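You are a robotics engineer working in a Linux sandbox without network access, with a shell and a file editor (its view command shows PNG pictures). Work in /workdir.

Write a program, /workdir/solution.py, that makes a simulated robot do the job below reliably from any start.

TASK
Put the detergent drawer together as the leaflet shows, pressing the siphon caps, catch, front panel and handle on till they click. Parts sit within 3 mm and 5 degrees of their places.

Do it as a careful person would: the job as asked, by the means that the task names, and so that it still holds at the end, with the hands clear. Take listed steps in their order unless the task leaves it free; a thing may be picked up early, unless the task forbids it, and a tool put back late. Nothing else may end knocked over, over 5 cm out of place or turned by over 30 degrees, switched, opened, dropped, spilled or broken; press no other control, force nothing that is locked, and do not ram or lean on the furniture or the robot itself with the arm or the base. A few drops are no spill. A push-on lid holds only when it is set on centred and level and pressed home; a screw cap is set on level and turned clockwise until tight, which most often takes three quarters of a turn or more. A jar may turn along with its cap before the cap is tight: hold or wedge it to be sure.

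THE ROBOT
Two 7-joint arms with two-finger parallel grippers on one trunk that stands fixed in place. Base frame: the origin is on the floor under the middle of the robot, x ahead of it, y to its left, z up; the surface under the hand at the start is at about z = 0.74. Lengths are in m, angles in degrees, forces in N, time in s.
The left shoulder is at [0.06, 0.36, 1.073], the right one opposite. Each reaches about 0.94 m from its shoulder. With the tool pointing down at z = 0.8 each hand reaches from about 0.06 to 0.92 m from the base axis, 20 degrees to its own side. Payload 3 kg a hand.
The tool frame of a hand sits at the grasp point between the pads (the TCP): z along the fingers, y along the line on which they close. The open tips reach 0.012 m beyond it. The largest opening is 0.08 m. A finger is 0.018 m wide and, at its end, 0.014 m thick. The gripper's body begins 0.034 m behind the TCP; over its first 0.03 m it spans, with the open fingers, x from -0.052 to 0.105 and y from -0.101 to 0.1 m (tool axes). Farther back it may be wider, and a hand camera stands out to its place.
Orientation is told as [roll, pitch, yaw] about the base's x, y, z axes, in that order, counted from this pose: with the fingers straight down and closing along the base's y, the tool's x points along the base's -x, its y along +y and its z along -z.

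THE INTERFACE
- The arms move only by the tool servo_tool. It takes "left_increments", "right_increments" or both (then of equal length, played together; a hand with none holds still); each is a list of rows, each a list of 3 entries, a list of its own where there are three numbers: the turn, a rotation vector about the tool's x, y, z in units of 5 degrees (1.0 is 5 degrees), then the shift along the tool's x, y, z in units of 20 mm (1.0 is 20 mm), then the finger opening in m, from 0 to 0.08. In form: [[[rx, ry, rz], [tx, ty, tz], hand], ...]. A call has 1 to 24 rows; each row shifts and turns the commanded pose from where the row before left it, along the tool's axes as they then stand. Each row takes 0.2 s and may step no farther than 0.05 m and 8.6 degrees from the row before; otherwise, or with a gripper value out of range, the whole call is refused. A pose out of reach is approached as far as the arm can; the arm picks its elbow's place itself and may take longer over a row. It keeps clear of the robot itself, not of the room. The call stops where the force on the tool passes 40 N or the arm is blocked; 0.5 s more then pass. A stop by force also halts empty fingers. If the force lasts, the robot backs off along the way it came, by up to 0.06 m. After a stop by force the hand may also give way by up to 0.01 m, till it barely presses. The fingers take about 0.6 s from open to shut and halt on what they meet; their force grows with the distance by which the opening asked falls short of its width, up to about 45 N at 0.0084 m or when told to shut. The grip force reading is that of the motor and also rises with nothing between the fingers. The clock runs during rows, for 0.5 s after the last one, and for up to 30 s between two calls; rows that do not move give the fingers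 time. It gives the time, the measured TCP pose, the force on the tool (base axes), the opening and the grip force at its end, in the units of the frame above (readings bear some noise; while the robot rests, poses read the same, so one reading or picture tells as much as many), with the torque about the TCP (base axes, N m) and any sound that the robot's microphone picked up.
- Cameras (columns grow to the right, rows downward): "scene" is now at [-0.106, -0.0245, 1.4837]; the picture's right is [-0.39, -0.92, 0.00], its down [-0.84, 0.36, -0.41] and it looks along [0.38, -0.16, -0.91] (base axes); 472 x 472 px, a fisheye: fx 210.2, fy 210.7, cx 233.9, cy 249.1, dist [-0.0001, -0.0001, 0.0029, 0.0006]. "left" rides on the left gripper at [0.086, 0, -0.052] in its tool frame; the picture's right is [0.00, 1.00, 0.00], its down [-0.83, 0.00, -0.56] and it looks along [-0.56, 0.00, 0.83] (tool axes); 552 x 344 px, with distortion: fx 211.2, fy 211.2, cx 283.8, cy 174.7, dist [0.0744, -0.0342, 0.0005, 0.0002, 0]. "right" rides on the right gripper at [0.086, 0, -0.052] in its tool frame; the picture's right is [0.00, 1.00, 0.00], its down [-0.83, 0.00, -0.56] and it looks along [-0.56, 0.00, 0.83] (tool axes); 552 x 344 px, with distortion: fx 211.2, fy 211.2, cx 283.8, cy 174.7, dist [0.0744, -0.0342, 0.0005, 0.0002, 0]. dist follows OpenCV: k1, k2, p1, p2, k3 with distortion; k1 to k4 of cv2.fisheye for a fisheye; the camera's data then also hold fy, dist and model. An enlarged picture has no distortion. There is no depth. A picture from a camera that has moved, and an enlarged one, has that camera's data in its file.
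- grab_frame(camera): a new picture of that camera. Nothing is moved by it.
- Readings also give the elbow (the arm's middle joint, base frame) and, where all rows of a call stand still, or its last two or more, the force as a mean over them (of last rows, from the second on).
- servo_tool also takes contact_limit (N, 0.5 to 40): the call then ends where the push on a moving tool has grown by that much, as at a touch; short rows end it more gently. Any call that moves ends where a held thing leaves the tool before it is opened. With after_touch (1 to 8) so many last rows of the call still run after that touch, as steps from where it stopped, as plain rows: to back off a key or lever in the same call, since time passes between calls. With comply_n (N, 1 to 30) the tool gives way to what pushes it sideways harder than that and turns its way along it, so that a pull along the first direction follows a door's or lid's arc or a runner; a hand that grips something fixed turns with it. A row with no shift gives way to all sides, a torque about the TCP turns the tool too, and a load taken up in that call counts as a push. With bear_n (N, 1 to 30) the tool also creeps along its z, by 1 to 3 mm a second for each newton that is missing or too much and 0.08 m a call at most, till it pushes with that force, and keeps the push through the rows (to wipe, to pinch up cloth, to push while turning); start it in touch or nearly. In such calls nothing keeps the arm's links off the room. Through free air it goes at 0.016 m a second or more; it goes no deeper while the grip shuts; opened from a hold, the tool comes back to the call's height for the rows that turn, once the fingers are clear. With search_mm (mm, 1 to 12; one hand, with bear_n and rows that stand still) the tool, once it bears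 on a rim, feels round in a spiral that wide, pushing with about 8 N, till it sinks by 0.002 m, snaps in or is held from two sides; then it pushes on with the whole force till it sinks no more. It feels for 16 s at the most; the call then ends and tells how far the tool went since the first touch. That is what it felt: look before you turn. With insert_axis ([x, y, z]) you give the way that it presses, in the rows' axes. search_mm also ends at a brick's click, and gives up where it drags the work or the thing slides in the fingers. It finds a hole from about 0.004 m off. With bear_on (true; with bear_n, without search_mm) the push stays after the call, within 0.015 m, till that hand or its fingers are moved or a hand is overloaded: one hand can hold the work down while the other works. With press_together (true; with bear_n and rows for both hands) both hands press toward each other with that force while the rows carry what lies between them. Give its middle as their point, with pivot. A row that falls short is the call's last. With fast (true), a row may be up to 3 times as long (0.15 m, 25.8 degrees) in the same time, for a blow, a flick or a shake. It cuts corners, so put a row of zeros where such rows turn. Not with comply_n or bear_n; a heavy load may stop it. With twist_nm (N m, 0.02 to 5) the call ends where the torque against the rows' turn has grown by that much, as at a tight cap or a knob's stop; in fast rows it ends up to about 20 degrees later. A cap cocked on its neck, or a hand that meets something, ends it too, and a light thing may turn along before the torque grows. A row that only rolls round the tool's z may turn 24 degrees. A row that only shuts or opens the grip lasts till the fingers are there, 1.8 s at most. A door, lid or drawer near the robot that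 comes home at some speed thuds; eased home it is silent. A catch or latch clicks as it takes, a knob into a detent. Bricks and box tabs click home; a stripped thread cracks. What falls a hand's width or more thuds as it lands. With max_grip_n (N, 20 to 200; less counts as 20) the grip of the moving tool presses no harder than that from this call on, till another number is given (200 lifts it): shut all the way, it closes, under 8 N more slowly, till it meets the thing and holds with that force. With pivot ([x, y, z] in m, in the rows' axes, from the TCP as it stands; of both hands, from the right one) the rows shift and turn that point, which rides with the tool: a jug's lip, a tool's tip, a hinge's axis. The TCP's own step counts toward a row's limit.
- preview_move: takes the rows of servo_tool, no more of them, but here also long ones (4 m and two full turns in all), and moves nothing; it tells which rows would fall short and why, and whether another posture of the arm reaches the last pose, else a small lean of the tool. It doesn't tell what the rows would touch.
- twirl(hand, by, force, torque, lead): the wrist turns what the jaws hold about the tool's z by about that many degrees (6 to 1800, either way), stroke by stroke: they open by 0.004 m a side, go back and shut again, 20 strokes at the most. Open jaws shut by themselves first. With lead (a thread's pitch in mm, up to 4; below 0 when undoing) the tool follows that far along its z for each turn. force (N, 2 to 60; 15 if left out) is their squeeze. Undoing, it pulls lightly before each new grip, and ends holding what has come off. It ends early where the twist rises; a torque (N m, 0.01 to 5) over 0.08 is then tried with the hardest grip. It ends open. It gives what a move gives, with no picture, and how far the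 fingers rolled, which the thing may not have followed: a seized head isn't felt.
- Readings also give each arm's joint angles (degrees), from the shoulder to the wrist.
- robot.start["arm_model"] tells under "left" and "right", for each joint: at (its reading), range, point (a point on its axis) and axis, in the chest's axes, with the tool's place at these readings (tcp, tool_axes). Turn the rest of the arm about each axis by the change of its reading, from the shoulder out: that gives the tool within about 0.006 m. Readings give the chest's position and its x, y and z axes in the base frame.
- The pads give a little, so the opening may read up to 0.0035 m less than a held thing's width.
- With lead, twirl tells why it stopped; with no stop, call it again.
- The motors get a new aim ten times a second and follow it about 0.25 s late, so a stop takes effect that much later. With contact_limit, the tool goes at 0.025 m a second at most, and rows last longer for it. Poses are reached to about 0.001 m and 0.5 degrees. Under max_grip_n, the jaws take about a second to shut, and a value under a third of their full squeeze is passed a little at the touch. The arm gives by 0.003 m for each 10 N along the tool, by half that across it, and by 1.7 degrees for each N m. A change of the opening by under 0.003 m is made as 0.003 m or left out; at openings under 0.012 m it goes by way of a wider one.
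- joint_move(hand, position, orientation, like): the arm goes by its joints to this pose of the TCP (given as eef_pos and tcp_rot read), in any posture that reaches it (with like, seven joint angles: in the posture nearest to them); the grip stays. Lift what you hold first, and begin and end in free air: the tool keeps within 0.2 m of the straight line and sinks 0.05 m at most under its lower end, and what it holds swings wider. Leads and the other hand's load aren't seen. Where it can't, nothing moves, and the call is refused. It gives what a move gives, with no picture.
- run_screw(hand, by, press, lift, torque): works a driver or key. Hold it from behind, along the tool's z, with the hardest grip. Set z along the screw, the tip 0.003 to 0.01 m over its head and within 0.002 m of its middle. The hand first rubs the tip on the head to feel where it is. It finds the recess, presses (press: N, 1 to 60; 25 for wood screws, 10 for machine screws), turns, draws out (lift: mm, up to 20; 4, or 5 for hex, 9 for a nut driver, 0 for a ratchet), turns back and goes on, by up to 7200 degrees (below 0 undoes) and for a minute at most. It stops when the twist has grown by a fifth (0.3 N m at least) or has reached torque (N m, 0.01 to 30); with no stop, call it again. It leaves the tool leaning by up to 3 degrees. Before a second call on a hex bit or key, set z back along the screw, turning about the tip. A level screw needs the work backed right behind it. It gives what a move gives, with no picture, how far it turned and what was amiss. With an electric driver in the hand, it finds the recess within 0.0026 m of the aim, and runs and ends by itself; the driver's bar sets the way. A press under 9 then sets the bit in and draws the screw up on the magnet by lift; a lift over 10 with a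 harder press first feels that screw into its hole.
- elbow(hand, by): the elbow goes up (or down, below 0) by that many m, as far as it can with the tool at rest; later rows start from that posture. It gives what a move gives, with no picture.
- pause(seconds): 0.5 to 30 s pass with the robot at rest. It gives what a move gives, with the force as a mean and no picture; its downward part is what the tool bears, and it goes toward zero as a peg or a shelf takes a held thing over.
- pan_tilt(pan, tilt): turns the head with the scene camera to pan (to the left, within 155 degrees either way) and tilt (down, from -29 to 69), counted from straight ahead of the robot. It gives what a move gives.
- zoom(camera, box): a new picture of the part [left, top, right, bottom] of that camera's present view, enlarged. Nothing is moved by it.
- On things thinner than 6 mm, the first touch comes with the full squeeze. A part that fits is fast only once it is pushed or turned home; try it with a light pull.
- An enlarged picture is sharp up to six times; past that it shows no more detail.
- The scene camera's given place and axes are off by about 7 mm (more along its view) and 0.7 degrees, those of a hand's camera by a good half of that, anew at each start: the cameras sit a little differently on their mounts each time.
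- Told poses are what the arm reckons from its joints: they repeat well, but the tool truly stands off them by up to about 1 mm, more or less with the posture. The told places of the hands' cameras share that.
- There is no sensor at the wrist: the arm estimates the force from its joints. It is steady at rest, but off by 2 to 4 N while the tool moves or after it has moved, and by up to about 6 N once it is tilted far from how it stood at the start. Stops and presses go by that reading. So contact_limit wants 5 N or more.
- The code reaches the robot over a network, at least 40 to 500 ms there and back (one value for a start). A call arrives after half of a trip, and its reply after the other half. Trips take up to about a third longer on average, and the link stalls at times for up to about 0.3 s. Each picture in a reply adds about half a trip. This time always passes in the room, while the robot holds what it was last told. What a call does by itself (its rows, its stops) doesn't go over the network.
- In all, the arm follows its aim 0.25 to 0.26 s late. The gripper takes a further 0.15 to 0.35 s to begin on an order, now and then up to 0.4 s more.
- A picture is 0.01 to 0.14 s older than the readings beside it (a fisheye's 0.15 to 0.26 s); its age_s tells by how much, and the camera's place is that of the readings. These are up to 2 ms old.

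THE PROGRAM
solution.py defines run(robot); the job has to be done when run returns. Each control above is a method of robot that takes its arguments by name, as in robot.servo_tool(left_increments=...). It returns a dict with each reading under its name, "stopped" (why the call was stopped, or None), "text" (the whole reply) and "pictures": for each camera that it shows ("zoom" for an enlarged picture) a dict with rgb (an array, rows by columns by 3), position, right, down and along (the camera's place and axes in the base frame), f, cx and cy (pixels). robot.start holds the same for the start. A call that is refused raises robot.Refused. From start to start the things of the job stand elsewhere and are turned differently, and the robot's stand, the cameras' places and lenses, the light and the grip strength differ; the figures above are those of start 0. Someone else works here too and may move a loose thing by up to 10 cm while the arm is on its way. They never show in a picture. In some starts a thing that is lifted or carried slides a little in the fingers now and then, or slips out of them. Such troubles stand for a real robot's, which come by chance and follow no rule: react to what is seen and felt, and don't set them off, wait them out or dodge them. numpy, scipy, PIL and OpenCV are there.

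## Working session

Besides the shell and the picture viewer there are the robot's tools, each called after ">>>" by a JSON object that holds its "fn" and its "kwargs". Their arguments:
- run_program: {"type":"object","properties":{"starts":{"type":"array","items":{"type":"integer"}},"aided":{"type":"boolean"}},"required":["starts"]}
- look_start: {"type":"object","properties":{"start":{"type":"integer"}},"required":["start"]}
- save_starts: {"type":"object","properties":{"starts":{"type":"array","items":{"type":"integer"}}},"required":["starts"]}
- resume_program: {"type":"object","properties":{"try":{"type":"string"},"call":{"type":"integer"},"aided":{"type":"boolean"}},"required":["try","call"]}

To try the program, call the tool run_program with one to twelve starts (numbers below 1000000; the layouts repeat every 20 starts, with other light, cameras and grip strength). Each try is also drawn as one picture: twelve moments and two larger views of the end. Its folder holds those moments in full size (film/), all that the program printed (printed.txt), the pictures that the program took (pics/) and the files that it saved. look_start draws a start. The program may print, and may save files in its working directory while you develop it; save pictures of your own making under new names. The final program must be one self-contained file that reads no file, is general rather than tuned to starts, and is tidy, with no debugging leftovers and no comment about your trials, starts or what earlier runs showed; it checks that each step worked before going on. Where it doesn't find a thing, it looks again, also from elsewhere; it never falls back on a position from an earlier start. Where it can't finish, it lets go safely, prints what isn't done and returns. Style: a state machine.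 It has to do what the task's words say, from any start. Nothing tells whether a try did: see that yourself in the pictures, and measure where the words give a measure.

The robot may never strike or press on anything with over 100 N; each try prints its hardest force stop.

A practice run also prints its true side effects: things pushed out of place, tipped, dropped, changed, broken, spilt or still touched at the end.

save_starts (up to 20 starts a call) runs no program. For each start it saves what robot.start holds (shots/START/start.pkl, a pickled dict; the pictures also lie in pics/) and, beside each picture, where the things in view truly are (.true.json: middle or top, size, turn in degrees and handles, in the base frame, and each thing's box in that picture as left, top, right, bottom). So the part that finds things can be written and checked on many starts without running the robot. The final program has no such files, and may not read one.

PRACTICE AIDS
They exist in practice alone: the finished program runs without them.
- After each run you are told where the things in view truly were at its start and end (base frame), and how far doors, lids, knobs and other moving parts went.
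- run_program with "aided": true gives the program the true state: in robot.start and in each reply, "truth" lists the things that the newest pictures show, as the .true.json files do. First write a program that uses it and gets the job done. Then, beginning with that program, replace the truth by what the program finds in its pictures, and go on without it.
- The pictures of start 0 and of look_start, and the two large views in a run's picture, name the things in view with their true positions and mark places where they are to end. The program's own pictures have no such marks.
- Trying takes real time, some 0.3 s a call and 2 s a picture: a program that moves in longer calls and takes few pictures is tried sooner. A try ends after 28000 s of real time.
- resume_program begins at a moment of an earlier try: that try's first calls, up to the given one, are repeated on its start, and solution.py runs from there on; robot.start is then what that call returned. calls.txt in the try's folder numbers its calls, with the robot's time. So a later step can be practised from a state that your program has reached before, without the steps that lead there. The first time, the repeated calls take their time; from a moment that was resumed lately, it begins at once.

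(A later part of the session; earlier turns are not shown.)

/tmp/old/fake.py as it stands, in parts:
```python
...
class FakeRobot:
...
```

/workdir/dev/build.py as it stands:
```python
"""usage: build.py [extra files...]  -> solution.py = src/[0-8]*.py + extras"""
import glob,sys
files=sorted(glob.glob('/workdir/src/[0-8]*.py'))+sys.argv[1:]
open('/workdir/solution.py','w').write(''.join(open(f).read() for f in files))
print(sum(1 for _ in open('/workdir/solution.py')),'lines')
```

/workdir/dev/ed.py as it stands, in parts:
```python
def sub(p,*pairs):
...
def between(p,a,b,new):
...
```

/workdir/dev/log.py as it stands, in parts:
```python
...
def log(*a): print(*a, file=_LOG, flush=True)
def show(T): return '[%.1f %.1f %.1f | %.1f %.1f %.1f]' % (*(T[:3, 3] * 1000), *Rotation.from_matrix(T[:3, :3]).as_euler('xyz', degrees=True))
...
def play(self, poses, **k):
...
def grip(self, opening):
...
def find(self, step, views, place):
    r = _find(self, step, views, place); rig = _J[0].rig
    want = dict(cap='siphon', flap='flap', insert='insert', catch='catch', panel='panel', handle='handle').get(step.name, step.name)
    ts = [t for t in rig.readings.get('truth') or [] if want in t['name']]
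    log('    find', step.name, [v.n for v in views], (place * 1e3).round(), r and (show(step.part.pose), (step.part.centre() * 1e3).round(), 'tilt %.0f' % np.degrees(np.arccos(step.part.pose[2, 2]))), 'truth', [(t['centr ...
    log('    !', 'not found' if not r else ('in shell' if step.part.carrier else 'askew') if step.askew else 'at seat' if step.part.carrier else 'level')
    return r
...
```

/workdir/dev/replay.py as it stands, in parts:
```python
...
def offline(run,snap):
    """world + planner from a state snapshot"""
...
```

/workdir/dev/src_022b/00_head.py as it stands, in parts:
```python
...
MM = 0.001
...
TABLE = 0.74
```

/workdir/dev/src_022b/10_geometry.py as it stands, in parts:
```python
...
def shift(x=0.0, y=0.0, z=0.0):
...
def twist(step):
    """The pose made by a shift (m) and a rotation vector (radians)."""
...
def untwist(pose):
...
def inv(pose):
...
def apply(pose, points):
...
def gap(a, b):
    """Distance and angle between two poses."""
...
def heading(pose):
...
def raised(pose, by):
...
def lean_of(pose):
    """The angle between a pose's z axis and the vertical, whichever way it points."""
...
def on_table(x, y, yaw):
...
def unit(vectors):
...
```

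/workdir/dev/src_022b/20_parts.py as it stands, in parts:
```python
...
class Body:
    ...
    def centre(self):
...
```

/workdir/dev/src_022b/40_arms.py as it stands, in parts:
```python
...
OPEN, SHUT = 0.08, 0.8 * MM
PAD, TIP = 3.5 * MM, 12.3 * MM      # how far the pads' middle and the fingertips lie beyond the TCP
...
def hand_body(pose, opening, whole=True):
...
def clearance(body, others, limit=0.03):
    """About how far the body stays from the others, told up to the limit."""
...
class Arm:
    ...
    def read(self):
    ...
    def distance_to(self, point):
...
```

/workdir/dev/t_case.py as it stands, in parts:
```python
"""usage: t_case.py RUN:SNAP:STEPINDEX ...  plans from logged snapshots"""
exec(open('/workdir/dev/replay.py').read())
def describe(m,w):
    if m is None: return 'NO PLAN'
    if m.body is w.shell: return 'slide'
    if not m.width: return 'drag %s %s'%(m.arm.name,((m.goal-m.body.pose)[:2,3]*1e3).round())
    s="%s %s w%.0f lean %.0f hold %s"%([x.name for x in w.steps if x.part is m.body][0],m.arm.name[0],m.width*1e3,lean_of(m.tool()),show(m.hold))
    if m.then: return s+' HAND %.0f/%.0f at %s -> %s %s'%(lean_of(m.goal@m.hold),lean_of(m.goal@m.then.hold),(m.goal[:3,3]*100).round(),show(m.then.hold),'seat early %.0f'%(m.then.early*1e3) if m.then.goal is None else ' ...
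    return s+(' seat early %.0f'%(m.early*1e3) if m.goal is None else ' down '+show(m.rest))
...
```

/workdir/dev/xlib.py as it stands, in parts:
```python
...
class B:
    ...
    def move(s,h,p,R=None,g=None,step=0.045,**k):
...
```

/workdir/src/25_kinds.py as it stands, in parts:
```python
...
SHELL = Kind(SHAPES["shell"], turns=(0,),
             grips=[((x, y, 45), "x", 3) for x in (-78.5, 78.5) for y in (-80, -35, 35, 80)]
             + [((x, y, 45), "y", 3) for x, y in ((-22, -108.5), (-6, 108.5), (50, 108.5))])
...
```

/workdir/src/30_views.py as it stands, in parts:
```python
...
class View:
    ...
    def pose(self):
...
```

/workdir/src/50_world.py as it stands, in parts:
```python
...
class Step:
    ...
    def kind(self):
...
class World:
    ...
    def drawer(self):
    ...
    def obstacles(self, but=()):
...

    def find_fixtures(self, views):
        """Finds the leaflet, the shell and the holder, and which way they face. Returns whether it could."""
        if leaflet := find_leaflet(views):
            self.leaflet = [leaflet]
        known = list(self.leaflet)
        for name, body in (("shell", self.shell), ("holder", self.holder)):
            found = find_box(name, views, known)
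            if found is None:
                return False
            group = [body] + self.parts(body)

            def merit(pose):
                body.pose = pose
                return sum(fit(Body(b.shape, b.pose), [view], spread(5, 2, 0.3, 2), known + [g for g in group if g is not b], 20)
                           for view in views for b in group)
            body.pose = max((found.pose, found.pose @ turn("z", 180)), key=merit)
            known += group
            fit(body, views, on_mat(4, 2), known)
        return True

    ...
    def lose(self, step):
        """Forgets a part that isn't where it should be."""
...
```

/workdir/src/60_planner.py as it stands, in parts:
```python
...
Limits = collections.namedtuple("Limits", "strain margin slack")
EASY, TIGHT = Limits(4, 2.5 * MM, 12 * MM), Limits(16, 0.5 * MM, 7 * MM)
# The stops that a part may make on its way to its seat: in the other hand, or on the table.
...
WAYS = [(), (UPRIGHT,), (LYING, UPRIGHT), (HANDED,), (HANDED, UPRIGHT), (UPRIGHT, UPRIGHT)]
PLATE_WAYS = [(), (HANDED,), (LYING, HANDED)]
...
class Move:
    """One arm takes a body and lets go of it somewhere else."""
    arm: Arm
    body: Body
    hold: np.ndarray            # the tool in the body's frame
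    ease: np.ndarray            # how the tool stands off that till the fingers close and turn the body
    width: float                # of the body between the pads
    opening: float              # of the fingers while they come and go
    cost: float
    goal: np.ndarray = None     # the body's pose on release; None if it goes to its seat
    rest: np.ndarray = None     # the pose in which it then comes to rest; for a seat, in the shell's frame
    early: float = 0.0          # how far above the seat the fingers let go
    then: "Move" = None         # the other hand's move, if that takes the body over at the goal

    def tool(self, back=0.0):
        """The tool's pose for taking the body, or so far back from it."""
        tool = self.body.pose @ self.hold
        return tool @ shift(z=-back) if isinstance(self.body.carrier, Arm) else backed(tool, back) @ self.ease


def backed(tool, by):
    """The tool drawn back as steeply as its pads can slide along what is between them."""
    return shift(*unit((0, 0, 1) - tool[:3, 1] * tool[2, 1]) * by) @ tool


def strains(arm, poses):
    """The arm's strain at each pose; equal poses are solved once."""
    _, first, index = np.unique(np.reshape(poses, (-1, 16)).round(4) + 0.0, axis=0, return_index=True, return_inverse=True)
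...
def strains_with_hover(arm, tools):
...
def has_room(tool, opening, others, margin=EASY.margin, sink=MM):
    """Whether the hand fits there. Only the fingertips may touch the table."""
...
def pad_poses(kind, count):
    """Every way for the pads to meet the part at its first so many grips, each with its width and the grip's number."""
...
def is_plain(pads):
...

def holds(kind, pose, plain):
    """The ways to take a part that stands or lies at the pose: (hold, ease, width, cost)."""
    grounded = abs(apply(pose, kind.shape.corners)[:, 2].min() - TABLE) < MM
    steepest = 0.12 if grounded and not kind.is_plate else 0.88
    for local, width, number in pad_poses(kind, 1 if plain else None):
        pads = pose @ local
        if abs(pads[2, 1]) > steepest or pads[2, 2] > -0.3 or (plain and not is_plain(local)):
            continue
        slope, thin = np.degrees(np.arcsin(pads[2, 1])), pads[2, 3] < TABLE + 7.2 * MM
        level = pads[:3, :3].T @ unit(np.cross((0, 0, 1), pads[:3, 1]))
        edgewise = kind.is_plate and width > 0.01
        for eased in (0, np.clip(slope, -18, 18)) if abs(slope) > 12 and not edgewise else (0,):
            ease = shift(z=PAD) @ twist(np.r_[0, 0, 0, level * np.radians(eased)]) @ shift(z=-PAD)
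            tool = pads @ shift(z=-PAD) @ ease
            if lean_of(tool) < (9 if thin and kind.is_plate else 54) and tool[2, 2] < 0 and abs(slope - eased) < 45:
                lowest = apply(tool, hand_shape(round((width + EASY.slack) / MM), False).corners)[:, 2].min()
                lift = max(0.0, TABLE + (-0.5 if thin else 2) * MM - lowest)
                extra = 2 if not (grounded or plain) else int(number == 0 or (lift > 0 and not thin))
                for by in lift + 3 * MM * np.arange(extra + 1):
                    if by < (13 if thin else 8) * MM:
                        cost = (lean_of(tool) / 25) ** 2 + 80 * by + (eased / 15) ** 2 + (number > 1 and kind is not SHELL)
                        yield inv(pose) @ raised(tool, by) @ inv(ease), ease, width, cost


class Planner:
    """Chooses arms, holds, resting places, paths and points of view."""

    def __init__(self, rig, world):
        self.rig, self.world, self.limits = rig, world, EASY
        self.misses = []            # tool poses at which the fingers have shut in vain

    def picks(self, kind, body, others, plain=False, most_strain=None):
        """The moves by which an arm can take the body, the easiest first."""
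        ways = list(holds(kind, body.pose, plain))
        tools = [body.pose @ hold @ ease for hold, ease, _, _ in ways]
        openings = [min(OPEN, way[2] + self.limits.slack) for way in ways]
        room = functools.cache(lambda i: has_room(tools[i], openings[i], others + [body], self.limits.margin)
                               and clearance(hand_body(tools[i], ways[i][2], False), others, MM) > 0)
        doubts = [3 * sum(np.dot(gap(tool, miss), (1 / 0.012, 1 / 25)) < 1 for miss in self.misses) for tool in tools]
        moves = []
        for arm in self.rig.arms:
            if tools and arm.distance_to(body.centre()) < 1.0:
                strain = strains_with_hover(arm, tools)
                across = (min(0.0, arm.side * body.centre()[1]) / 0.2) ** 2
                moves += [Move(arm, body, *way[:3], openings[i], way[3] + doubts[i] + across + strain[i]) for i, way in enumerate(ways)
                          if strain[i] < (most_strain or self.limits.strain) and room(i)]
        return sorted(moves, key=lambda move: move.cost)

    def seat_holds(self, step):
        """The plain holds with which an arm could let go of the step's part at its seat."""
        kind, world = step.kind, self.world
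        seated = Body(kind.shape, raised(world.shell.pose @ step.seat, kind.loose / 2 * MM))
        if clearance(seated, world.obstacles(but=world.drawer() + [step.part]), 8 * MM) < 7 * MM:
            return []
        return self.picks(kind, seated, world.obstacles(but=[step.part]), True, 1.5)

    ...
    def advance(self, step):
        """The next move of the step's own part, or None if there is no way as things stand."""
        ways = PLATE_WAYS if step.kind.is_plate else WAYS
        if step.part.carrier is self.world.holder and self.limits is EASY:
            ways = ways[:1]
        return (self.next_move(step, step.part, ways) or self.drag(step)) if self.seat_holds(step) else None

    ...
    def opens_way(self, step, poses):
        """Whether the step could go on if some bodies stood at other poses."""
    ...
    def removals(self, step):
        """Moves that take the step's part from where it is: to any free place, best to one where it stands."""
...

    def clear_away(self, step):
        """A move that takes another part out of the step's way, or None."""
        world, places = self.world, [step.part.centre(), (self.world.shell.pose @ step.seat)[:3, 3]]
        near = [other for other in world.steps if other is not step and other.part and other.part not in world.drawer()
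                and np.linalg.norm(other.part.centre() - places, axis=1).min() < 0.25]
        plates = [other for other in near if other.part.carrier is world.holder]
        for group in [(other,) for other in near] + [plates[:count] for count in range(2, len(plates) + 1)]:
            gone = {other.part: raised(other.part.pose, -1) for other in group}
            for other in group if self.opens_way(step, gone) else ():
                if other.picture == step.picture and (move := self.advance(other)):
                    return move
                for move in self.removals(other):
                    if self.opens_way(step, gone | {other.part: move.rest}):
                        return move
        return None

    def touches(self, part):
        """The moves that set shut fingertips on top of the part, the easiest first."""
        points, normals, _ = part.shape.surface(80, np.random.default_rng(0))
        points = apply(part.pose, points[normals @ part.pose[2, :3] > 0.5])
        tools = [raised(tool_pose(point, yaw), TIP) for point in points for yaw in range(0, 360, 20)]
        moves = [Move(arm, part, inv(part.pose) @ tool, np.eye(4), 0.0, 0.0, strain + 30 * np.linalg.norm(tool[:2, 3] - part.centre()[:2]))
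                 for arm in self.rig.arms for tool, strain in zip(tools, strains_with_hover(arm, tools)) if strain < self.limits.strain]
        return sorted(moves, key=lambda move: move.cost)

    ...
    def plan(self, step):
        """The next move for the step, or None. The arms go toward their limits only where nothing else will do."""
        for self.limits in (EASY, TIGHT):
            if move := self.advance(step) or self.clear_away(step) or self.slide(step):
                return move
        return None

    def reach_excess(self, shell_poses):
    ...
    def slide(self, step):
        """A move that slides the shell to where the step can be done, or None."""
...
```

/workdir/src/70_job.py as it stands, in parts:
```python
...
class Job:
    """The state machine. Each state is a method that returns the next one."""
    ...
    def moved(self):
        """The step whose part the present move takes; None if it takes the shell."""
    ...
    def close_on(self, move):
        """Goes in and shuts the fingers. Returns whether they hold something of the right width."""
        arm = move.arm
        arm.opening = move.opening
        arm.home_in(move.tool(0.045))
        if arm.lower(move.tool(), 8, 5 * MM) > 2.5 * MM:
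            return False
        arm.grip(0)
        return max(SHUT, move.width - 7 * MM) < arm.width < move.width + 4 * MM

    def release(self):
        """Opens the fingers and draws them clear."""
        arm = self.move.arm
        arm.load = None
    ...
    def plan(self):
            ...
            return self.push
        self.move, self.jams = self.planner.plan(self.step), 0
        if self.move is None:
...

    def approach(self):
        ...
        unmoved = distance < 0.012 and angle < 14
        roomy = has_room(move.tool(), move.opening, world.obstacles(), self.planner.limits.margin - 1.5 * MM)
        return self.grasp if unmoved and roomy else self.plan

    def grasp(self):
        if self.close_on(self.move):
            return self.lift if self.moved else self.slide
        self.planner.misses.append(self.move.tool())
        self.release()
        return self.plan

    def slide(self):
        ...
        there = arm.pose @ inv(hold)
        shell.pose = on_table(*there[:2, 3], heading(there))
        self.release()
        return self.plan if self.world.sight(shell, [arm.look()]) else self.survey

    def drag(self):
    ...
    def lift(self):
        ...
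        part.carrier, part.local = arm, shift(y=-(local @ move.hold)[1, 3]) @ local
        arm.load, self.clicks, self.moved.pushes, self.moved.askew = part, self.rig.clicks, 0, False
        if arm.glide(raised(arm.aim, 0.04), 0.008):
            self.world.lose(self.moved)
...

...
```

```bash
cd /workdir; cat > /tmp/e.py <<'EOF'
exec(open('/workdir/dev/ed.py').read())
between('src/60_planner.py','def holds(','class Planner','''def can_take(body, tool, opening, others, margin):
    """Whether the hand has room round the body. The fingertips may touch what it lies on."""
    grazing = abs(hand_body(tool, opening, False).corners()[:, 2].min() - body.corners()[:, 2].min()) < 0.6 * MM
    return has_room(raised(tool, grazing * (margin + 1.5 * MM)), opening, others, margin)


def easings(kind, slope, width):
    """By how much the fingers may come in more upright than the faces that they are to hold."""
    if not kind.is_plate:
        return [0] + [np.clip(slope, -18, 18)] * int(12 < abs(slope) < 62)
    return [0] + [slope - np.sign(slope) * left for left in (35, 20, 5) if width < 0.01 and 8 < abs(slope) - left < 60]


def lifts(kind, pads, tool, width, floor):
    """How far above the grip's middle the hand may stop, with its fingertips over the floor. They touch that for a thin part."""
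    below = floor - hand_body(tool, width + EASY.slack, False).corners()[:, 2].min()
    if pads[2, 3] > floor + 7.2 * MM:
        return [by for by in max(0.0, below + 2 * MM) + np.array([0, 3 * MM]) if by < 8 * MM]
    return [max(0.0, below - 0.5 * MM)] if below < 13.5 * MM and (lean_of(tool) < 9 or not kind.is_plate) else []


def holds(kind, pose, plain):
    """The ways to take a part that stands or lies at the pose: (hold, ease, width, room needed between the fingers, cost)."""
    floor = apply(pose, kind.shape.corners)[:, 2].min()
    steepest = 0.12 if floor < TABLE + MM and not kind.is_plate else 0.96
    for local, width, number in pad_poses(kind, 1 if plain else None):
        pads = pose @ local
        if abs(pads[2, 1]) > steepest or pads[2, 2] > -0.28 or (plain and not is_plain(local)):
            continue
        slope = np.degrees(np.arcsin(pads[2, 1]))
        level = pads[:3, :3].T @ unit(np.cross((0, 0, 1), pads[:3, 1]))
        for eased in easings(kind, slope, width):
            ease = shift(z=PAD) @ twist(np.r_[0, 0, 0, level * np.radians(eased)]) @ shift(z=-PAD)
            tool = pads @ shift(z=-PAD) @ ease
            if lean_of(tool) < 54 and tool[2, 2] < 0 and abs(slope - eased) < 45:
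                span = width + kind.is_plate * 2 * (TIP - PAD) * abs(np.tan(np.radians(eased)))
                for by in {by for base in (TABLE, max(TABLE, floor)) for by in lifts(kind, pads, tool, span, base)}:
                    cost = (lean_of(tool) / 25) ** 2 + 80 * by + (eased / 15) ** 2 + (number > 1 and kind is not SHELL)
                    yield inv(pose) @ raised(tool, by) @ inv(ease), ease, width, span, cost


''')
between('src/60_planner.py','    def picks(','    def seat_holds','''    def picks(self, kind, body, others, plain=False, most_strain=None):
        """The moves by which an arm can take the body, the easiest first."""
        ways = [Move(None, body, hold, ease, width, min(OPEN, span + self.limits.slack), cost)
                for hold, ease, width, span, cost in holds(kind, body.pose, plain)]
        tools = [body.pose @ way.hold @ way.ease for way in ways]

        @functools.cache
        def room(i):
            shut = ways[i].righted(1)[1] if kind.is_plate else tools[i]
            return (can_take(body, tools[i], ways[i].opening, others + [body], self.limits.margin)
                    and can_take(body, shut, ways[i].width, others, 0.0))
        moves = []
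        for arm in self.rig.arms:
            if tools and arm.distance_to(body.centre()) < 1.0:
                across = (min(0.0, arm.side * body.centre()[1]) / 0.2) ** 2
                moves += [replace(way, arm=arm, cost=way.cost + across + strain + self.mistrust(tools[i]))
                          for i, (way, strain) in enumerate(zip(ways, strains_with_hover(arm, tools)))
                          if strain < (most_strain or self.limits.strain) and room(i)]
        return sorted(moves, key=lambda move: move.cost)

    def mistrust(self, tool):
        return 3 * sum(np.dot(gap(tool, miss), (1 / 0.012, 1 / 25)) < 1 for miss in self.misses)

''')
sub('src/60_planner.py','''backed(tool, back) @ self.ease

''','''backed(tool, back) @ self.ease

    def righted(self, share):
        """The body's pose and the tool's when the fingers have raised the body so far toward them, about its lowest corner."""
        corners, aligned = self.body.corners(), self.body.pose @ self.hold
        foot, pads = shift(*corners[corners[:, 2].argmin()]), apply(aligned, (0, 0, PAD))
        swing = foot @ twist(np.r_[0, 0, 0, aligned[:3, :3] @ untwist(self.ease)[3:] * share]) @ inv(foot)
        return swing @ self.body.pose, shift(*(apply(swing, pads) - pads)) @ aligned @ self.ease

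''','''    ease: np.ndarray            # how the tool stands off that till the fingers close and turn the body''','''    ease: np.ndarray            # how the tool stands off that till the fingers turn the body''')
sub('src/70_job.py','''            return False
        arm.grip(0)
''','''            return False
        if self.moved and self.moved.kind.is_plate and gap(move.ease, np.eye(4))[1] > 1:
            arm.grip(move.width + 11 * MM)
            arm.play([move.righted(share)[1] for share in np.linspace(0.1, 1, 10)], contact_limit=15)
            move.body.pose, move.ease = move.righted(1)[0], np.eye(4)
        arm.grip(0)
''','''        self.planner.misses.append(self.move.tool())
        self.release()
        return self.plan
''','''        self.planner.misses.append(tool)
        self.release()
        if self.moved and self.moved.askew:
            self.world.lose(self.moved)
        return self.plan
''','''    def grasp(self):
''','''    def grasp(self):
        tool = self.move.tool()
''','roomy = has_room(move.tool(), move.opening,','roomy = can_take(move.body, move.tool(), move.opening,',
'''        shell.pose = on_table(*there[:2, 3], heading(there))
''','''        shell.pose = on_table(*there[:2, 3], heading(there))
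        for step in self.world.steps:
            step.views = []
''')
EOF
python3 /tmp/e.py; python3 dev/build.py dev/log.py; ls runs/026_start12{1,2,3,4,6}/s*search* runs/026_start139/s*search*; 
```

```text
2452 lines
runs/026_start121/s040_search.pkl
runs/026_start121/s094_search.pkl
runs/026_start121/s134_search.pkl
runs/026_start121/s208_search.pkl
runs/026_start121/s229_search.pkl
runs/026_start122/s041_search.pkl
runs/026_start122/s075_search.pkl
runs/026_start122/s136_search.pkl
runs/026_start122/s182_search.pkl
runs/026_start122/s213_search.pkl
runs/026_start122/s232_search.pkl
runs/026_start123/s048_search.pkl
runs/026_start123/s080_search.pkl
runs/026_start123/s245_search.pkl
runs/026_start123/s262_search.pkl
runs/026_start123/s291_search.pkl
runs/026_start123/s439_search.pkl
runs/026_start124/s047_search.pkl
runs/026_start124/s106_search.pkl
runs/026_start124/s148_search.pkl
runs/026_start126/s045_search.pkl
runs/026_start126/s087_search.pkl
runs/026_start126/s150_search.pkl
runs/026_start139/s043_search.pkl
runs/026_start139/s086_search.pkl
runs/026_start139/s145_search.pkl
runs/026_start139/s180_search.pkl
runs/026_start139/s195_search.pkl
runs/026_start139/s230_search.pkl
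runs/026_start139/s245_search.pkl
runs/026_start139/s274_search.pkl
```

```bash
cd /workdir; export OMP_NUM_THREADS=1; sed -i 's/lean %.0f hold %s"%(\[x.name for x in w.steps if x.part is m.body\]\[0\],m.arm.name\[0\],m.width\*1e3,lean_of(m.tool()),/lean %.0f ease %.0f hold %s"%([x.name for x in w.steps if x.part is m.body][0],m.arm.name[0],m.width*1e3,lean_of(m.tool()),gap(m.ease,np.eye(4))[1],/' dev/t_case.py; (timeout 560 python3 dev/t_case.py 022_start116:s059_search:1 026_start121:s094_search:1 026_start122:s041_search:0 026_start123:s048_search:0 > /tmp/p0.txt 2>&1 & timeout 560 python3 dev/t_case.py 026_start124:s106_search:2 026_start126:s087_search:1 026_start139:s180_search:2 019_start83:s044_search:0 > /tmp/p1.txt 2>&1; wait); cat /tmp/p0.txt /tmp/p1.txt
```

```text
022_start116:s059_search:1 flap panel l w7 lean 0 ease 0 hold [0.0 0.0 50.0 | -180.00 0.00 -180.00] down [640.0 506.5 740.0 | 0.00 0.00 0.00] easy 12s
026_start121:s094_search:1 flap panel r w7 lean 8 ease 0 hold [0.5 0.0 50.0 | 180.00 7.50 0.00] down [643.5 -570.0 740.0 | 0.00 0.00 90.00] easy 3s
026_start122:s041_search:0 long divider long divider l w3 lean 21 ease 45 hold [-98.0 -2.7 42.7 | 180.00 -7.50 0.00] seat early 26 easy 1s
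026_start123:s048_search:0 long divider long divider r w3 lean 5 ease 47 hold [58.5 -2.4 43.3 | 180.00 0.00 0.00] seat early 0 easy 2s
026_start124:s106_search:2 short divider NO PLAN TIGHT 98s
026_start126:s087_search:1 flap NO PLAN TIGHT 11s
026_start139:s180_search:2 short divider short divider l w62 lean 2 ease 0 hold [-12.9 -3.4 31.0 | 90.00 -0.00 165.00] HAND 49/49 at [49.  2. 95.] -> [23.7 0.0 41.0 | 180.00 30.00 0.00] seat early 26 TIGHT 15s
019_start83:s044_search:0 long divider NO PLAN TIGHT 7s
```

```bash
cd /workdir; cat > dev/one_step.py <<'EOF'


# ======== practice only: ends when the first step is done
_plan4 = Job.plan; _FIRST = []
def plan(self):
    if not _FIRST: _FIRST.append(self.step)
    return None if _FIRST[0].done else _plan4(self)
Job.plan = plan
MOST_SURVEYS = 1
EOF
cat > dev/res.sh <<'EOF'
#!/bin/bash
cd /workdir; echo "$@" > dev/resume_at.txt; python3 dev/build.py dev/log.py dev/resume.py dev/one_step.py
EOF
chmod +x dev/res.sh; dev/res.sh 026_start122 s041_search
```

```text
2497 lines
```

>>> {"fn": "resume_program", "kwargs": {"try": "026_start122", "call": 41, "aided": true}}

```text
start 122: the program ran to its end; ended at 122 s after 22 calls; force stops 0; side effects: none; picture: runs/027_start122/film.png
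truly, at the start (base frame, m): drawer shell middle [0.622, 0.011, 0.765], turned 82.0 degrees; long divider middle [0.666, 0.309, 0.781], turned -16.0 degrees; short divider middle [0.597, 0.269, 0.781], turned -106.0 degrees; liquid flap middle [0.629, 0.379, 0.781], turned -106.0 degrees; softener insert middle [0.47, 0.193, 0.77], turned 139.0 degrees; siphon cap middle [0.61, -0.146, 0.749], turned -52.0 degrees; siphon cap middle [0.422, -0.192, 0.756], turned -94.0 degrees; stop catch middle [0.565, -0.268, 0.748], turned -4.0 degrees; front panel middle [0.722, 0.292, 0.788], turned -106.0 degrees; pull handle middle [0.671, -0.28, 0.754], turned -62.0 degrees; slotted holder middle [0.666, 0.309, 0.757], turned -106.0 degrees
truly, at the end (base frame, m): drawer shell middle [0.623, 0.013, 0.765], turned 82.0 degrees; long divider middle [0.621, 0.025, 0.775], turned 82.0 degrees; short divider middle [0.613, 0.262, 0.781], turned -104.0 degrees; liquid flap middle [0.641, 0.374, 0.781], turned -104.0 degrees; softener insert middle [0.47, 0.193, 0.77], turned 139.0 degrees; siphon cap middle [0.61, -0.146, 0.749], turned -52.0 degrees; siphon cap middle [0.422, -0.192, 0.756], turned -94.0 degrees; stop catch middle [0.565, -0.268, 0.748], turned -4.0 degrees; front panel middle [0.738, 0.29, 0.788], turned -104.0 degrees; pull handle middle [0.671, -0.28, 0.754], turned -62.0 degrees; leaflet middle [0.931, -0.028, 0.873], turned -92.0 degrees; slotted holder middle [0.681, 0.304, 0.757], turned -104.0 degrees
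```

```bash
cd /workdir; cut -c1-200 runs/027_*/log.txt | head -60
```

```text
PLAN long divider c41 t85 v0
    move left long divider seat pick [642.2 202.4 777.5 | 159.8 -7.2 75.9] w3 cost 12.8 early 26
APPROACH long divider c41 t85 v0
    fit long divider [1] 0.60 [-0.3 -0.2 -1.1 | 1.3 -0.2 0.1]
GRASP long divider c44 t92 v1
    c46 l servo {'contact_limit': 8} z37.6 F [ 0.5 -2.3  0.3] w32.7 
    c48 l servo {'contact_limit': 15} z51.7 F [ 0.9 -1.5  0.6] w13.8 
    shut w2.3
LIFT long divider c49 t101 v1
CARRY long divider c50 t103 v1
ALIGN long divider c51 t108 v1
    fit shell [2] 0.56 [0.9 -1.4 -0.1 | 0.0 -0.0 -0.0]
    fit shell [4] 0.32 [0.0 1.9 0.8 | -0.0 -0.1 0.0]
    fit long divider [3, 4] 0.39 [-3.0 -2.4 -5.3 | 0.7 2.4 -0.5]
    fit long divider [3, 4] 0.39 [-3.0 -2.5 -5.4 | 0.6 2.4 -0.5]
    fit long divider [3, 4] 0.39 [-3.0 -2.5 -5.4 | 0.6 2.3 -0.5]
    in hand [-0.5 2.2 0.0 | 1.0 -2.0 0.1] shell [620.8 13.5 740.1 | 0.0 -0.1 82.1]
INSERT long divider c55 t112 v4
    home 3 [0.0 -0.2 -0.5 | -0.1 -0.3 -0.3]
    c59 l servo {'contact_limit': 8} z74.0 F [ 0.3 -1.6  0.3] w2.3 
    part at [-0.3 0.4 27.1 | -0.1 -0.0 -0.0]
LET_GO long divider c59 t118 v4
CHECK long divider c61 t121 v4
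    fit shell [5] 0.55 [1.3 -0.1 0.2 | 0.0 -0.0 -0.0]
    fit long divider [5] 0.66 [-0.0 0.1 0.0 | -0.1 0.0 -0.1]
END t122 calls 63 views 5 cpu 3 real 44
```

```bash
cd /workdir; dev/res.sh 026_start123 s048_search; cat > dev/t_why.py <<'EOF'
"""usage: t_why.py RUN:SNAP:IDX  lists the holds with the least collision"""
exec(open('/workdir/dev/replay.py').read())
run,snap,idx=sys.argv[1].split(':'); w,P=offline(run,snap); s=w.steps[int(idx)]; b=s.part
print('in shell',show(inv(w.shell.pose)@b.pose),'in holder',show(inv(w.holder.pose)@b.pose))
names={w.shell:'shell',w.holder:'holder',**{x.part:x.name for x in w.steps if x.part}}
out=[]
for hold,ease,width,span,cost in holds(s.kind,b.pose,False):
    tool=b.pose@hold@ease; op=min(OPEN,span+TIGHT.slack); r={}
    for whole in (False,True):
        hand=hand_body(tool,op,whole)
        for o in w.obstacles():
            c=clearance(hand,[o],3*MM)
            if c<0.5*MM: r[names.get(o,'x')+'FW'[whole]]=round(c*1e3,1)
    r['table']=round((hand.corners()[:,2].min()-TABLE)*1e3,1)
    out.append((-min(r.values()),'w%.0f lean %.0f ease %.0f %s %s'%(width*1e3,lean_of(tool),gap(ease,np.eye(4))[1],show(hold),r)+' strain %s'%[round(float(strains_with_hover(a,[tool])[0]),1) for a in P.rig.arms]))
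print(len(out))
for o in sorted(out)[:int(sys.argv[2]) if len(sys.argv)>2 else 8]: print(o[1].replace('np.float64',''))
EOF
python3 dev/t_why.py 026_start126:s087_search:1;  python3 dev/t_why.py 026_start124:s106_search:2; python3 dev/t_why.py 019_start83:s044_search:0
```

```text
2497 lines
in shell [2.0 40.2 5.4 | 90.62 0.23 -92.93] in holder [322.3 -37.2 5.6 | 90.58 0.18 -102.45]
60
w45 lean 1 ease 0 [-33.5 10.2 22.4 | -90.00 -0.00 -180.00] {'shellF': (-1.3), 'long dividerF': (-0.7), 'shellW': (-1.3), 'long dividerW': (-0.7), 'table': (2.6)} strain [0.8, 0.0]
w45 lean 1 ease 0 [-33.5 10.2 22.4 | 90.00 0.00 0.00] {'shellF': (-1.3), 'long dividerF': (-0.7), 'shellW': (-1.3), 'long dividerW': (-0.7), 'table': (2.6)} strain [0.8, 0.0]
w45 lean 7 ease 0 [-34.0 11.3 22.4 | -90.00 0.00 -172.50] {'shellF': (-1.3), 'long dividerF': (-0.7), 'shellW': (-2.7), 'long dividerW': (-0.8), 'table': (2.6)} strain [inf, 0.0]
w45 lean 7 ease 0 [-34.0 11.3 22.4 | 90.00 0.00 7.50] {'shellF': (-1.3), 'long dividerF': (-0.7), 'shellW': (-2.7), 'long dividerW': (-0.8), 'table': (2.6)} strain [inf, 0.0]
w45 lean 8 ease 0 [-33.1 11.3 22.4 | -90.00 0.00 172.50] {'shellF': (-1.3), 'long dividerF': (-0.8), 'shellW': (-2.7), 'long dividerW': (-0.9), 'table': (2.6)} strain [0.0, 0.0]
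w45 lean 8 ease 0 [-33.1 11.3 22.4 | 90.00 0.00 -7.50] {'shellF': (-1.3), 'long dividerF': (-0.8), 'shellW': (-2.7), 'long dividerW': (-0.9), 'table': (2.6)} strain [0.0, 0.0]
w62 lean 7 ease 0 [-12.5 11.5 30.9 | -90.00 0.00 -172.50] {'shellF': (-4.3), 'long dividerF': (-1.5), 'shellW': (-4.3), 'long dividerW': (-1.5), 'table': (2.6)} strain [0.8, 0.0]
w62 lean 7 ease 0 [-12.5 11.5 30.9 | 90.00 0.00 7.50] {'shellF': (-4.3), 'long dividerF': (-1.5), 'shellW': (-4.3), 'long dividerW': (-1.5), 'table': (2.6)} strain [0.8, 0.0]
in shell [57.1 67.4 26.2 | -89.90 -41.11 150.16] in holder [375.8 -52.8 26.9 | -89.89 -41.14 75.97]
1940
w3 lean 16 ease 44 [22.4 -2.3 6.1 | -0.00 75.00 180.00] {'long dividerF': (0.2), 'long dividerW': (0.2), 'table': (27.4)} strain [2.5, 0.0]
w3 lean 16 ease 44 [22.4 -2.3 6.1 | 0.00 -75.00 -0.00] {'long dividerF': (0.2), 'long dividerW': (0.2), 'table': (27.4)} strain [0.0, inf]
w3 lean 9 ease 44 [22.5 -2.3 6.5 | -0.00 82.50 180.00] {'long dividerF': (0.1), 'long dividerW': (0.1), 'table': (28.4)} strain [1.4, 0.0]
w3 lean 9 ease 44 [22.5 -2.3 6.5 | 0.00 -82.50 -0.00] {'long dividerF': (0.1), 'long dividerW': (0.1), 'table': (28.4)} strain [0.0, inf]
w3 lean 23 ease 44 [20.3 0.0 5.7 | -0.00 67.50 180.00] {'long dividerF': (0.0), 'long dividerW': (0.0), 'table': (23.6)} strain [3.7, 0.0]
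w3 lean 23 ease 44 [20.3 0.0 5.7 | 0.00 -67.50 -0.00] {'long dividerF': (0.0), 'long dividerW': (0.0), 'table': (23.6)} strain [0.0, inf]
w3 lean 23 ease 44 [22.3 -2.3 5.7 | -0.00 67.50 180.00] {'long dividerF': (0.0), 'long dividerW': (0.0), 'table': (26.6)} strain [3.7, 0.0]
w3 lean 23 ease 44 [22.3 -2.3 5.7 | 0.00 -67.50 -0.00] {'long dividerF': (0.0), 'long dividerW': (0.0), 'table': (26.6)} strain [0.0, inf]
in shell [-149.8 -31.4 18.6 | -105.59 -0.67 -77.19] in holder [110.5 -42.3 18.9 | -105.57 -0.60 -100.46]
0<sys>:0: UserWarning: Gimbal lock detected. Setting third angle to zero since it is not possible to uniquely determine all angles.
```

>>> {"fn": "resume_program", "kwargs": {"try": "026_start123", "call": 48, "aided": true}}

```text
start 123: the program ran to its end; ended at 234 s after 59 calls; force stops 0; side effects: none; picture: runs/028_start123/film.png
truly, at the start (base frame, m): drawer shell middle [0.645, -0.08, 0.765], turned -90.0 degrees; long divider middle [0.612, 0.187, 0.781], turned 24.0 degrees; short divider middle [0.584, 0.112, 0.781], turned -66.0 degrees; liquid flap middle [0.538, 0.218, 0.781], turned -66.0 degrees; softener insert middle [0.721, -0.288, 0.77], turned -2.0 degrees; siphon cap middle [0.575, -0.205, 0.749], turned 160.0 degrees; siphon cap middle [0.557, -0.276, 0.749], turned 36.0 degrees; stop catch middle [0.596, -0.371, 0.755], turned -112.0 degrees; front panel middle [0.665, 0.21, 0.788], turned -66.0 degrees; pull handle middle [0.626, -0.286, 0.754], turned 68.0 degrees; slotted holder middle [0.612, 0.187, 0.757], turned -66.0 degrees; leaflet middle [0.898, -0.04, 0.873], turned -88.0 degrees
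truly, at the end (base frame, m): drawer shell middle [0.651, -0.071, 0.765], turned -91.0 degrees; long divider middle [0.654, -0.083, 0.775], turned 89.0 degrees; short divider middle [0.584, 0.112, 0.781], turned -66.0 degrees; liquid flap middle [0.538, 0.218, 0.781], turned -66.0 degrees; softener insert middle [0.721, -0.288, 0.77], turned -2.0 degrees; siphon cap middle [0.575, -0.205, 0.749], turned 160.0 degrees; siphon cap middle [0.557, -0.276, 0.749], turned 36.0 degrees; stop catch middle [0.596, -0.371, 0.755], turned -112.0 degrees; front panel middle [0.665, 0.21, 0.788], turned -66.0 degrees; pull handle middle [0.626, -0.286, 0.754], turned 68.0 degrees; slotted holder middle [0.612, 0.187, 0.757], turned -66.0 degrees; leaflet middle [0.898, -0.04, 0.873], turned -88.0 degrees
```

```bash
cd /workdir; cut -c1-200 runs/028_*/log.txt | head -60
```

```text
PLAN long divider c48 t108 v0
    move right long divider seat pick [587.5 -79.1 776.0 | -175.0 -1.9 -16.2] w3 cost 11.3 early 0
APPROACH long divider c48 t108 v0
    posture off right 36 [  -8.3   31.4   29.9  125.3  -29.1   25.2 -120.5]
    fit shell [1] 0.63 [0.6 0.1 0.0 | -0.0 -0.0 -0.1]
    fit long divider [1] 0.45 [0.5 -0.3 -0.8 | 0.4 -0.2 -0.1]
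GRASP long divider c52 t120 v1
    c55 r servo {'contact_limit': 8} z36.2 F [-0.3 -0.7 -0.7] w33.9 
    c57 r servo {'contact_limit': 15} z44.5 F [-0.1  0.7  0.7] w13.8 
    shut w0.0
    ! missed w0.0
PLAN long divider c60 t132 v1
SEARCH long divider c60 t132 v1
    find long divider [2, 3, 4, 5] [652. -67. 760.] ('[661.8 -53.5 761.8 | 89.7 -8.8 -21.4]', array([650., -82., 762.]), 'tilt 90') truth [([0.651, -0.083, 0.762], 159.0, 90)]
    ! in shell
    cpu 12
PLAN long divider c69 t151 v5
    move right long divider [447.5 -28.9 970.9 | 43.3 -20.2 -174.4] pick [650.4 -82.3 765.4 | 179.7 -1.3 -21.4] w62 cost 1.0 early 0
    then [453.8 -9.4 994.5 | 135.0 -15.0 180.0] [546.2 9.4 965.5 | 136.7 20.2 5.6] take [-97.5 0.0 41.5 | 180.0 0.0 180.0] give [0.5 3.5 31.0 | 90.0 0.0 -7.5] early 26
APPROACH long divider c69 t151 v5
    fit shell [6] 0.52 [0.5 -0.1 0.2 | -0.0 -0.0 -0.1]
    fit long divider [6, 2, 3, 4, 5] 0.57 [-0.1 -0.0 -0.4 | -0.1 0.1 -0.0]
GRASP long divider c72 t173 v6
    c74 r servo {'contact_limit': 8} z25.6 F [-1.8  0.1  0.7] w74.1 
    shut w60.9
LIFT long divider c75 t179 v6
CARRY long divider c76 t181 v6
HAND_OVER long divider c81 t190 v6
    fit long divider [7] 0.56 [0.1 -0.4 0.5 | 0.2 -0.3 -0.0]
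    fit long divider [7] 0.56 [0.1 -0.4 0.5 | 0.2 -0.3 -0.0]
    fit long divider [7] 0.56 [0.1 -0.4 0.5 | 0.2 -0.3 -0.0]
    fit long divider [7, 8] 0.53 [1.0 0.4 -0.1 | -0.2 -0.0 -0.2]
    fit long divider [7, 8] 0.53 [1.1 0.5 -0.1 | -0.2 -0.0 -0.2]
    fit long divider [7, 8] 0.53 [1.1 0.5 -0.1 | -0.2 -0.0 -0.2]
    c88 l servo {'contact_limit': 8} z226.5 F [-1.2  0.  -0.6] w15.0 
    shut w2.1
LIFT long divider c92 t209 v8
CARRY long divider c93 t211 v8
    posture off left 45 [ 80.2  48.6 -45.   98.3  42.6  51.9  15.7]
ALIGN long divider c96 t219 v8
    fit shell [9] 0.52 [0.9 -0.6 0.3 | -0.0 0.0 0.2]
    fit shell [11] 0.48 [-0.6 0.4 0.4 | 0.0 0.0 -0.2]
    fit long divider [10, 11] 0.56 [-2.6 0.2 -0.0 | 0.6 0.5 0.4]
    fit long divider [10, 11] 0.56 [-2.7 0.2 -0.0 | 0.6 0.5 0.4]
    fit long divider [10, 11] 0.56 [-2.7 0.2 -0.0 | 0.6 0.5 0.4]
    in hand [2.3 -1.1 -0.6 | -0.8 0.5 -0.4] shell [652.6 -71.7 740.4 | -0.0 0.0 -91.2]
INSERT long divider c100 t224 v11
    home 2 [-0.0 0.3 -0.2 | -0.2 -0.1 -0.0]
    c103 l servo {'contact_limit': 8} z71.9 F [-0.9  0.6 -1.1] w2.1 
    part at [0.5 0.2 26.7 | 0.2 -0.1 0.0]
LET_GO long divider c103 t229 v11
CHECK long divider c105 t232 v11
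    fit shell [12] 0.46 [-0.1 -0.0 0.3 | -0.0 -0.0 -0.1]
    fit long divider [12] 0.62 [0.2 0.0 0.3 | 0.1 -0.0 -0.2]
END t234 calls 107 views 12 cpu 17 real 120
```

```bash
cd /workdir; cat > /tmp/e.py <<'EOF'
exec(open('/workdir/dev/ed.py').read())
between('src/60_planner.py','    def clear_away(','    def touches','''    def neighbours(self, step):
        """Groups of loose parts that might be in the step's way."""
        world, places = self.world, [step.part.centre(), (self.world.shell.pose @ step.seat)[:3, 3]]
        near = [other for other in world.steps if other is not step and other.part and other.part not in world.drawer()
                and np.linalg.norm(other.part.centre() - places, axis=1).min() < 0.25]
        plates = [other for other in near if other.part.carrier is world.holder]
        return [[other] for other in near] + [plates[:count] for count in range(2, len(plates) + 1)]

    def undoable(self):
        """Groups of seated parts that can be taken out again, the last one first."""
        seated = [step for step in reversed(self.world.steps) if step.done and not step.kind.bite]
        return [[step] for step in seated[1:-1]] + [seated[:count + 1] for count in range(len(seated))]

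    def clear_away(self, step, groups):
        """A move that takes a part of one of these groups out of the step's way, or None."""
        for group in groups:
            gone = {other.part: raised(other.part.pose, -1) for other in group}
            if self.opens_way(step, gone):
                for other in group[:1] if group[0].done else group:
                    if other.picture == step.picture and not other.done and (move := self.advance(other)):
                        return move
                    for move in self.removals(other):
                        if self.opens_way(step, gone | {other.part: move.rest}):
                            return move
        return None

''')
sub('src/60_planner.py','''            if move := self.advance(step) or self.clear_away(step) or self.slide(step):
                return move
        return None
''','''            if move := self.advance(step) or self.clear_away(step, self.neighbours(step)) or self.slide(step):
                return move
        return self.clear_away(step, self.undoable()) if step.askew else None
''','''        ways = PLATE_WAYS if step.kind.is_plate else WAYS
''','''        if any(other.picture < step.picture and not other.done for other in self.world.steps):
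            return next(self.removals(step), None)
        ways = PLATE_WAYS if step.kind.is_plate else WAYS
''','Limits(16, 0.5 * MM, 7 * MM)','Limits(16, 0.0, 7 * MM)')
sub('src/50_world.py','''    def find_fixtures(''','''    def stray(self):
        """A step whose part has fallen into the shell, or None."""
        return next((step for step in self.steps if step.askew and step.part.carrier is self.shell), None)

    def forget_views(self):
        for step in self.steps:
            step.views = []

    def find_fixtures(''')
sub('src/70_job.py','''        for step in self.world.steps:
            step.views = []
''','''        self.world.forget_views()
''','self.planner.plan(self.step), 0','self.planner.plan(self.world.stray() or self.step), 0',
'''        arm.load, self.clicks, self.moved.pushes, self.moved.askew = part, self.rig.clicks, 0, False
''','''        arm.load, self.clicks = part, self.rig.clicks
        self.moved.pushes, self.moved.askew, self.moved.done = 0, False, False
        self.world.forget_views()
''')
EOF
python3 /tmp/e.py; python3 dev/build.py dev/log.py;  export OMP_NUM_THREADS=1; (timeout 560 python3 dev/t_case.py 026_start124:s106_search:2 > /tmp/p0.txt 2>&1 & timeout 560 python3 dev/t_case.py  026_start126:s087_search:1 019_start83:s044_search:0 > /tmp/p1.txt 2>&1; wait); cat /tmp/p0.txt /tmp/p1.txt
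```

```text
2473 lines
026_start124:s106_search:2 short divider flap r w3 lean 0 ease 0 hold [0.0 0.0 54.5 | 180.00 0.00 180.00] down [580.0 -539.0 741.5 | 90.00 0.00 0.00] TIGHT 99s
026_start126:s087_search:1 flap long divider l w3 lean 0 ease 0 hold [0.0 0.0 58.5 | -180.00 0.00 -180.00] down [550.0 451.0 746.5 | 90.00 0.00 0.00] TIGHT 12s
019_start83:s044_search:0 long divider NO PLAN TIGHT 7s
```

```bash
cd /workdir; dev/res.sh 026_start126 s087_search
```

```text
2518 lines
```

>>> {"fn": "resume_program", "kwargs": {"try": "026_start126", "call": 87, "aided": true}}

```text
start 126: the program ran to its end; ended at 424 s after 110 calls; force stops 0; side effects: none; picture: runs/029_start126/film.png
truly, at the start (base frame, m): drawer shell middle [0.607, -0.133, 0.765], turned -94.0 degrees; long divider middle [0.658, 0.186, 0.781], turned 5.0 degrees; short divider middle [0.608, 0.124, 0.781], turned -85.0 degrees; liquid flap middle [0.598, 0.238, 0.781], turned -85.0 degrees; softener insert middle [0.614, -0.32, 0.77], turned -158.0 degrees; siphon cap middle [0.53, -0.277, 0.749], turned 69.0 degrees; siphon cap middle [0.523, -0.431, 0.756], turned -55.0 degrees; stop catch middle [0.583, -0.45, 0.748], turned 157.0 degrees; front panel middle [0.716, 0.191, 0.788], turned -85.0 degrees; pull handle middle [0.69, -0.488, 0.754], turned -115.0 degrees; slotted holder middle [0.658, 0.186, 0.757], turned -85.0 degrees
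truly, at the end (base frame, m): drawer shell middle [0.606, -0.137, 0.765], turned -96.0 degrees; long divider middle [0.608, -0.15, 0.775], turned 84.0 degrees; short divider middle [0.608, 0.124, 0.781], turned -85.0 degrees; liquid flap middle [0.613, -0.105, 0.775], turned 84.0 degrees; softener insert middle [0.614, -0.32, 0.77], turned -158.0 degrees; front panel middle [0.716, 0.191, 0.788], turned -85.0 degrees; pull handle middle [0.69, -0.488, 0.754], turned -115.0 degrees; slotted holder middle [0.658, 0.186, 0.757], turned -85.0 degrees; leaflet middle [0.933, -0.077, 0.873], turned -105.0 degrees
```

```bash
cd /workdir; python3 dev/summ.py 029; grep -v "fit\|contact_limit" runs/029_*/log.txt | cut -c1-220 | head -70
```

```text
029_start126 END t423 calls 197 views 21 cpu 28 real 289 
    | flap c87:p<L>agl | long c95:c[thud] DROPPED(c96)  SEARCH(c97) [askew]p<R>Dp<L>aglcHlcAIPok | flap c158:p<L>aglcHlcAIok
PLAN flap c87 t195 v0
    move left long divider [550.0 435.5 743.3 | 30.0 0.0 -0.0] pick [609.2 -145.1 802.4 | 179.9 -0.1 175.7] w3 cost 14.2 early 0
    cpu 12
APPROACH flap c87 t195 v0
GRASP flap c91 t217 v1
    shut w2.4
LIFT flap c94 t223 v1
CARRY long divider c95 t225 v1
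    c96 l servo {} z166.5 F [ 1.3  2.2 -1.1] w0.0 stopped in row 15 : the held thing left the tool; the commanded pose is now the measured one heard: thud
DROPPED long divider c96 t229 v1
SEARCH long divider c97 t230 v1
    find long divider [2, 3, 4, 5] [555. 369. 760.] ('[552.4 348.4 747.1 | 85.4 -1.2 5.1]', array([555., 318., 750.]), 'tilt 85') truth [([0.556, 0.317, 0.749], 109.0, 85)]
    ! askew
    cpu 11
PLAN long divider c107 t251 v5
    move right flap [490.0 91.0 741.5 | 90.0 0.0 0.0] pick [685.1 -120.2 755.8 | -179.4 0.2 172.7] w45 cost 1.6 early 0
APPROACH long divider c107 t251 v5
GRASP long divider c109 t266 v6
    home 3 [0.1 0.6 0.5 | -0.0 0.2 0.0]
    shut w44.1
LIFT long divider c114 t274 v6
CARRY long divider c115 t275 v6
    posture off right 45 [   6.8   43.1   39.8  115.4  -45.2   38.4 -103.3]
SET_DOWN long divider c118 t284 v6
PLAN long divider c124 t292 v7
    move left long divider [544.9 29.8 952.2 | 44.8 -5.3 5.3] pick [465.1 318.3 756.1 | -175.4 -6.3 -175.5] w45 cost 1.6 early 0
    then [455.1 11.6 966.5 | -135.0 0.0 -180.0] [544.9 -11.6 993.5 | 135.2 5.3 -174.7] take [-0.0 0.0 58.5 | 180.0 0.0 180.0] give [-89.4 9.0 22.9 | -90.0 0.0 172.5] early 0
APPROACH long divider c124 t292 v7
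GRASP long divider c128 t304 v8
    shut w43.7
LIFT long divider c131 t310 v8
CARRY long divider c132 t312 v8
HAND_OVER long divider c134 t316 v8
    shut w2.4
LIFT long divider c145 t333 v10
CARRY long divider c146 t334 v10
ALIGN long divider c147 t337 v10
    in hand [0.3 0.5 -1.4 | 0.3 -0.1 0.0] shell [608.3 -136.5 740.0 | -0.1 -0.0 -95.7]
INSERT long divider c151 t342 v13
    home 2 [0.0 0.5 0.3 | -0.2 -0.4 0.1]
    part at [1.0 0.5 0.5 | 0.2 -0.1 -0.1]
PRESS long divider c154 t350 v13
    part at [1.0 0.5 0.5 | 0.2 -0.1 -0.1]
LET_GO long divider c154 t350 v13
CHECK long divider c156 t353 v13
PLAN flap c158 t355 v14
    move left flap [649.7 18.8 955.7 | 46.7 20.2 5.6] pick [523.5 68.5 751.8 | 180.0 0.0 0.0] w45 cost 1.5 early 0
    then [689.8 13.4 965.7 | 136.7 20.2 5.6] [630.2 -13.4 994.3 | -135.0 15.0 -0.0] take [-34.5 0.0 41.5 | 180.0 -7.5 -0.0] give [33.5 10.3 22.5 | 90.0 0.0 0.0] early 26
APPROACH flap c158 t355 v14
GRASP flap c162 t364 v15
    shut w43.7
LIFT flap c166 t371 v15
CARRY flap c167 t372 v15
    posture off left 41 [ -12.5   43.7   41.6   90.1   24.5   52.6 -161.3]
HAND_OVER flap c170 t378 v15
    shut w2.4
LIFT flap c181 t399 v17
CARRY flap c182 t401 v17
    posture off right 38 [ 63.9  38.9 -38.1 105.8  22.4  48.5 -69. ]
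ALIGN flap c184 t406 v17
    posture off left 40 [  1.9  -7.6  40.1 153.2  12.7  21.1  -9.2]
    in hand [4.2 0.3 -0.2 | -0.9 -2.3 -0.1] shell [608.2 -136.3 739.9 | -0.0 -0.0 -95.8]
INSERT flap c189 t412 v20
    home 3 [0.1 0.1 0.8 | -0.3 -0.1 -0.1]
    part at [-0.2 0.6 26.5 | -0.3 0.1 0.1]
LET_GO flap c193 t419 v20
CHECK flap c195 t422 v20
END t423 calls 197 views 21 cpu 28 real 289
```

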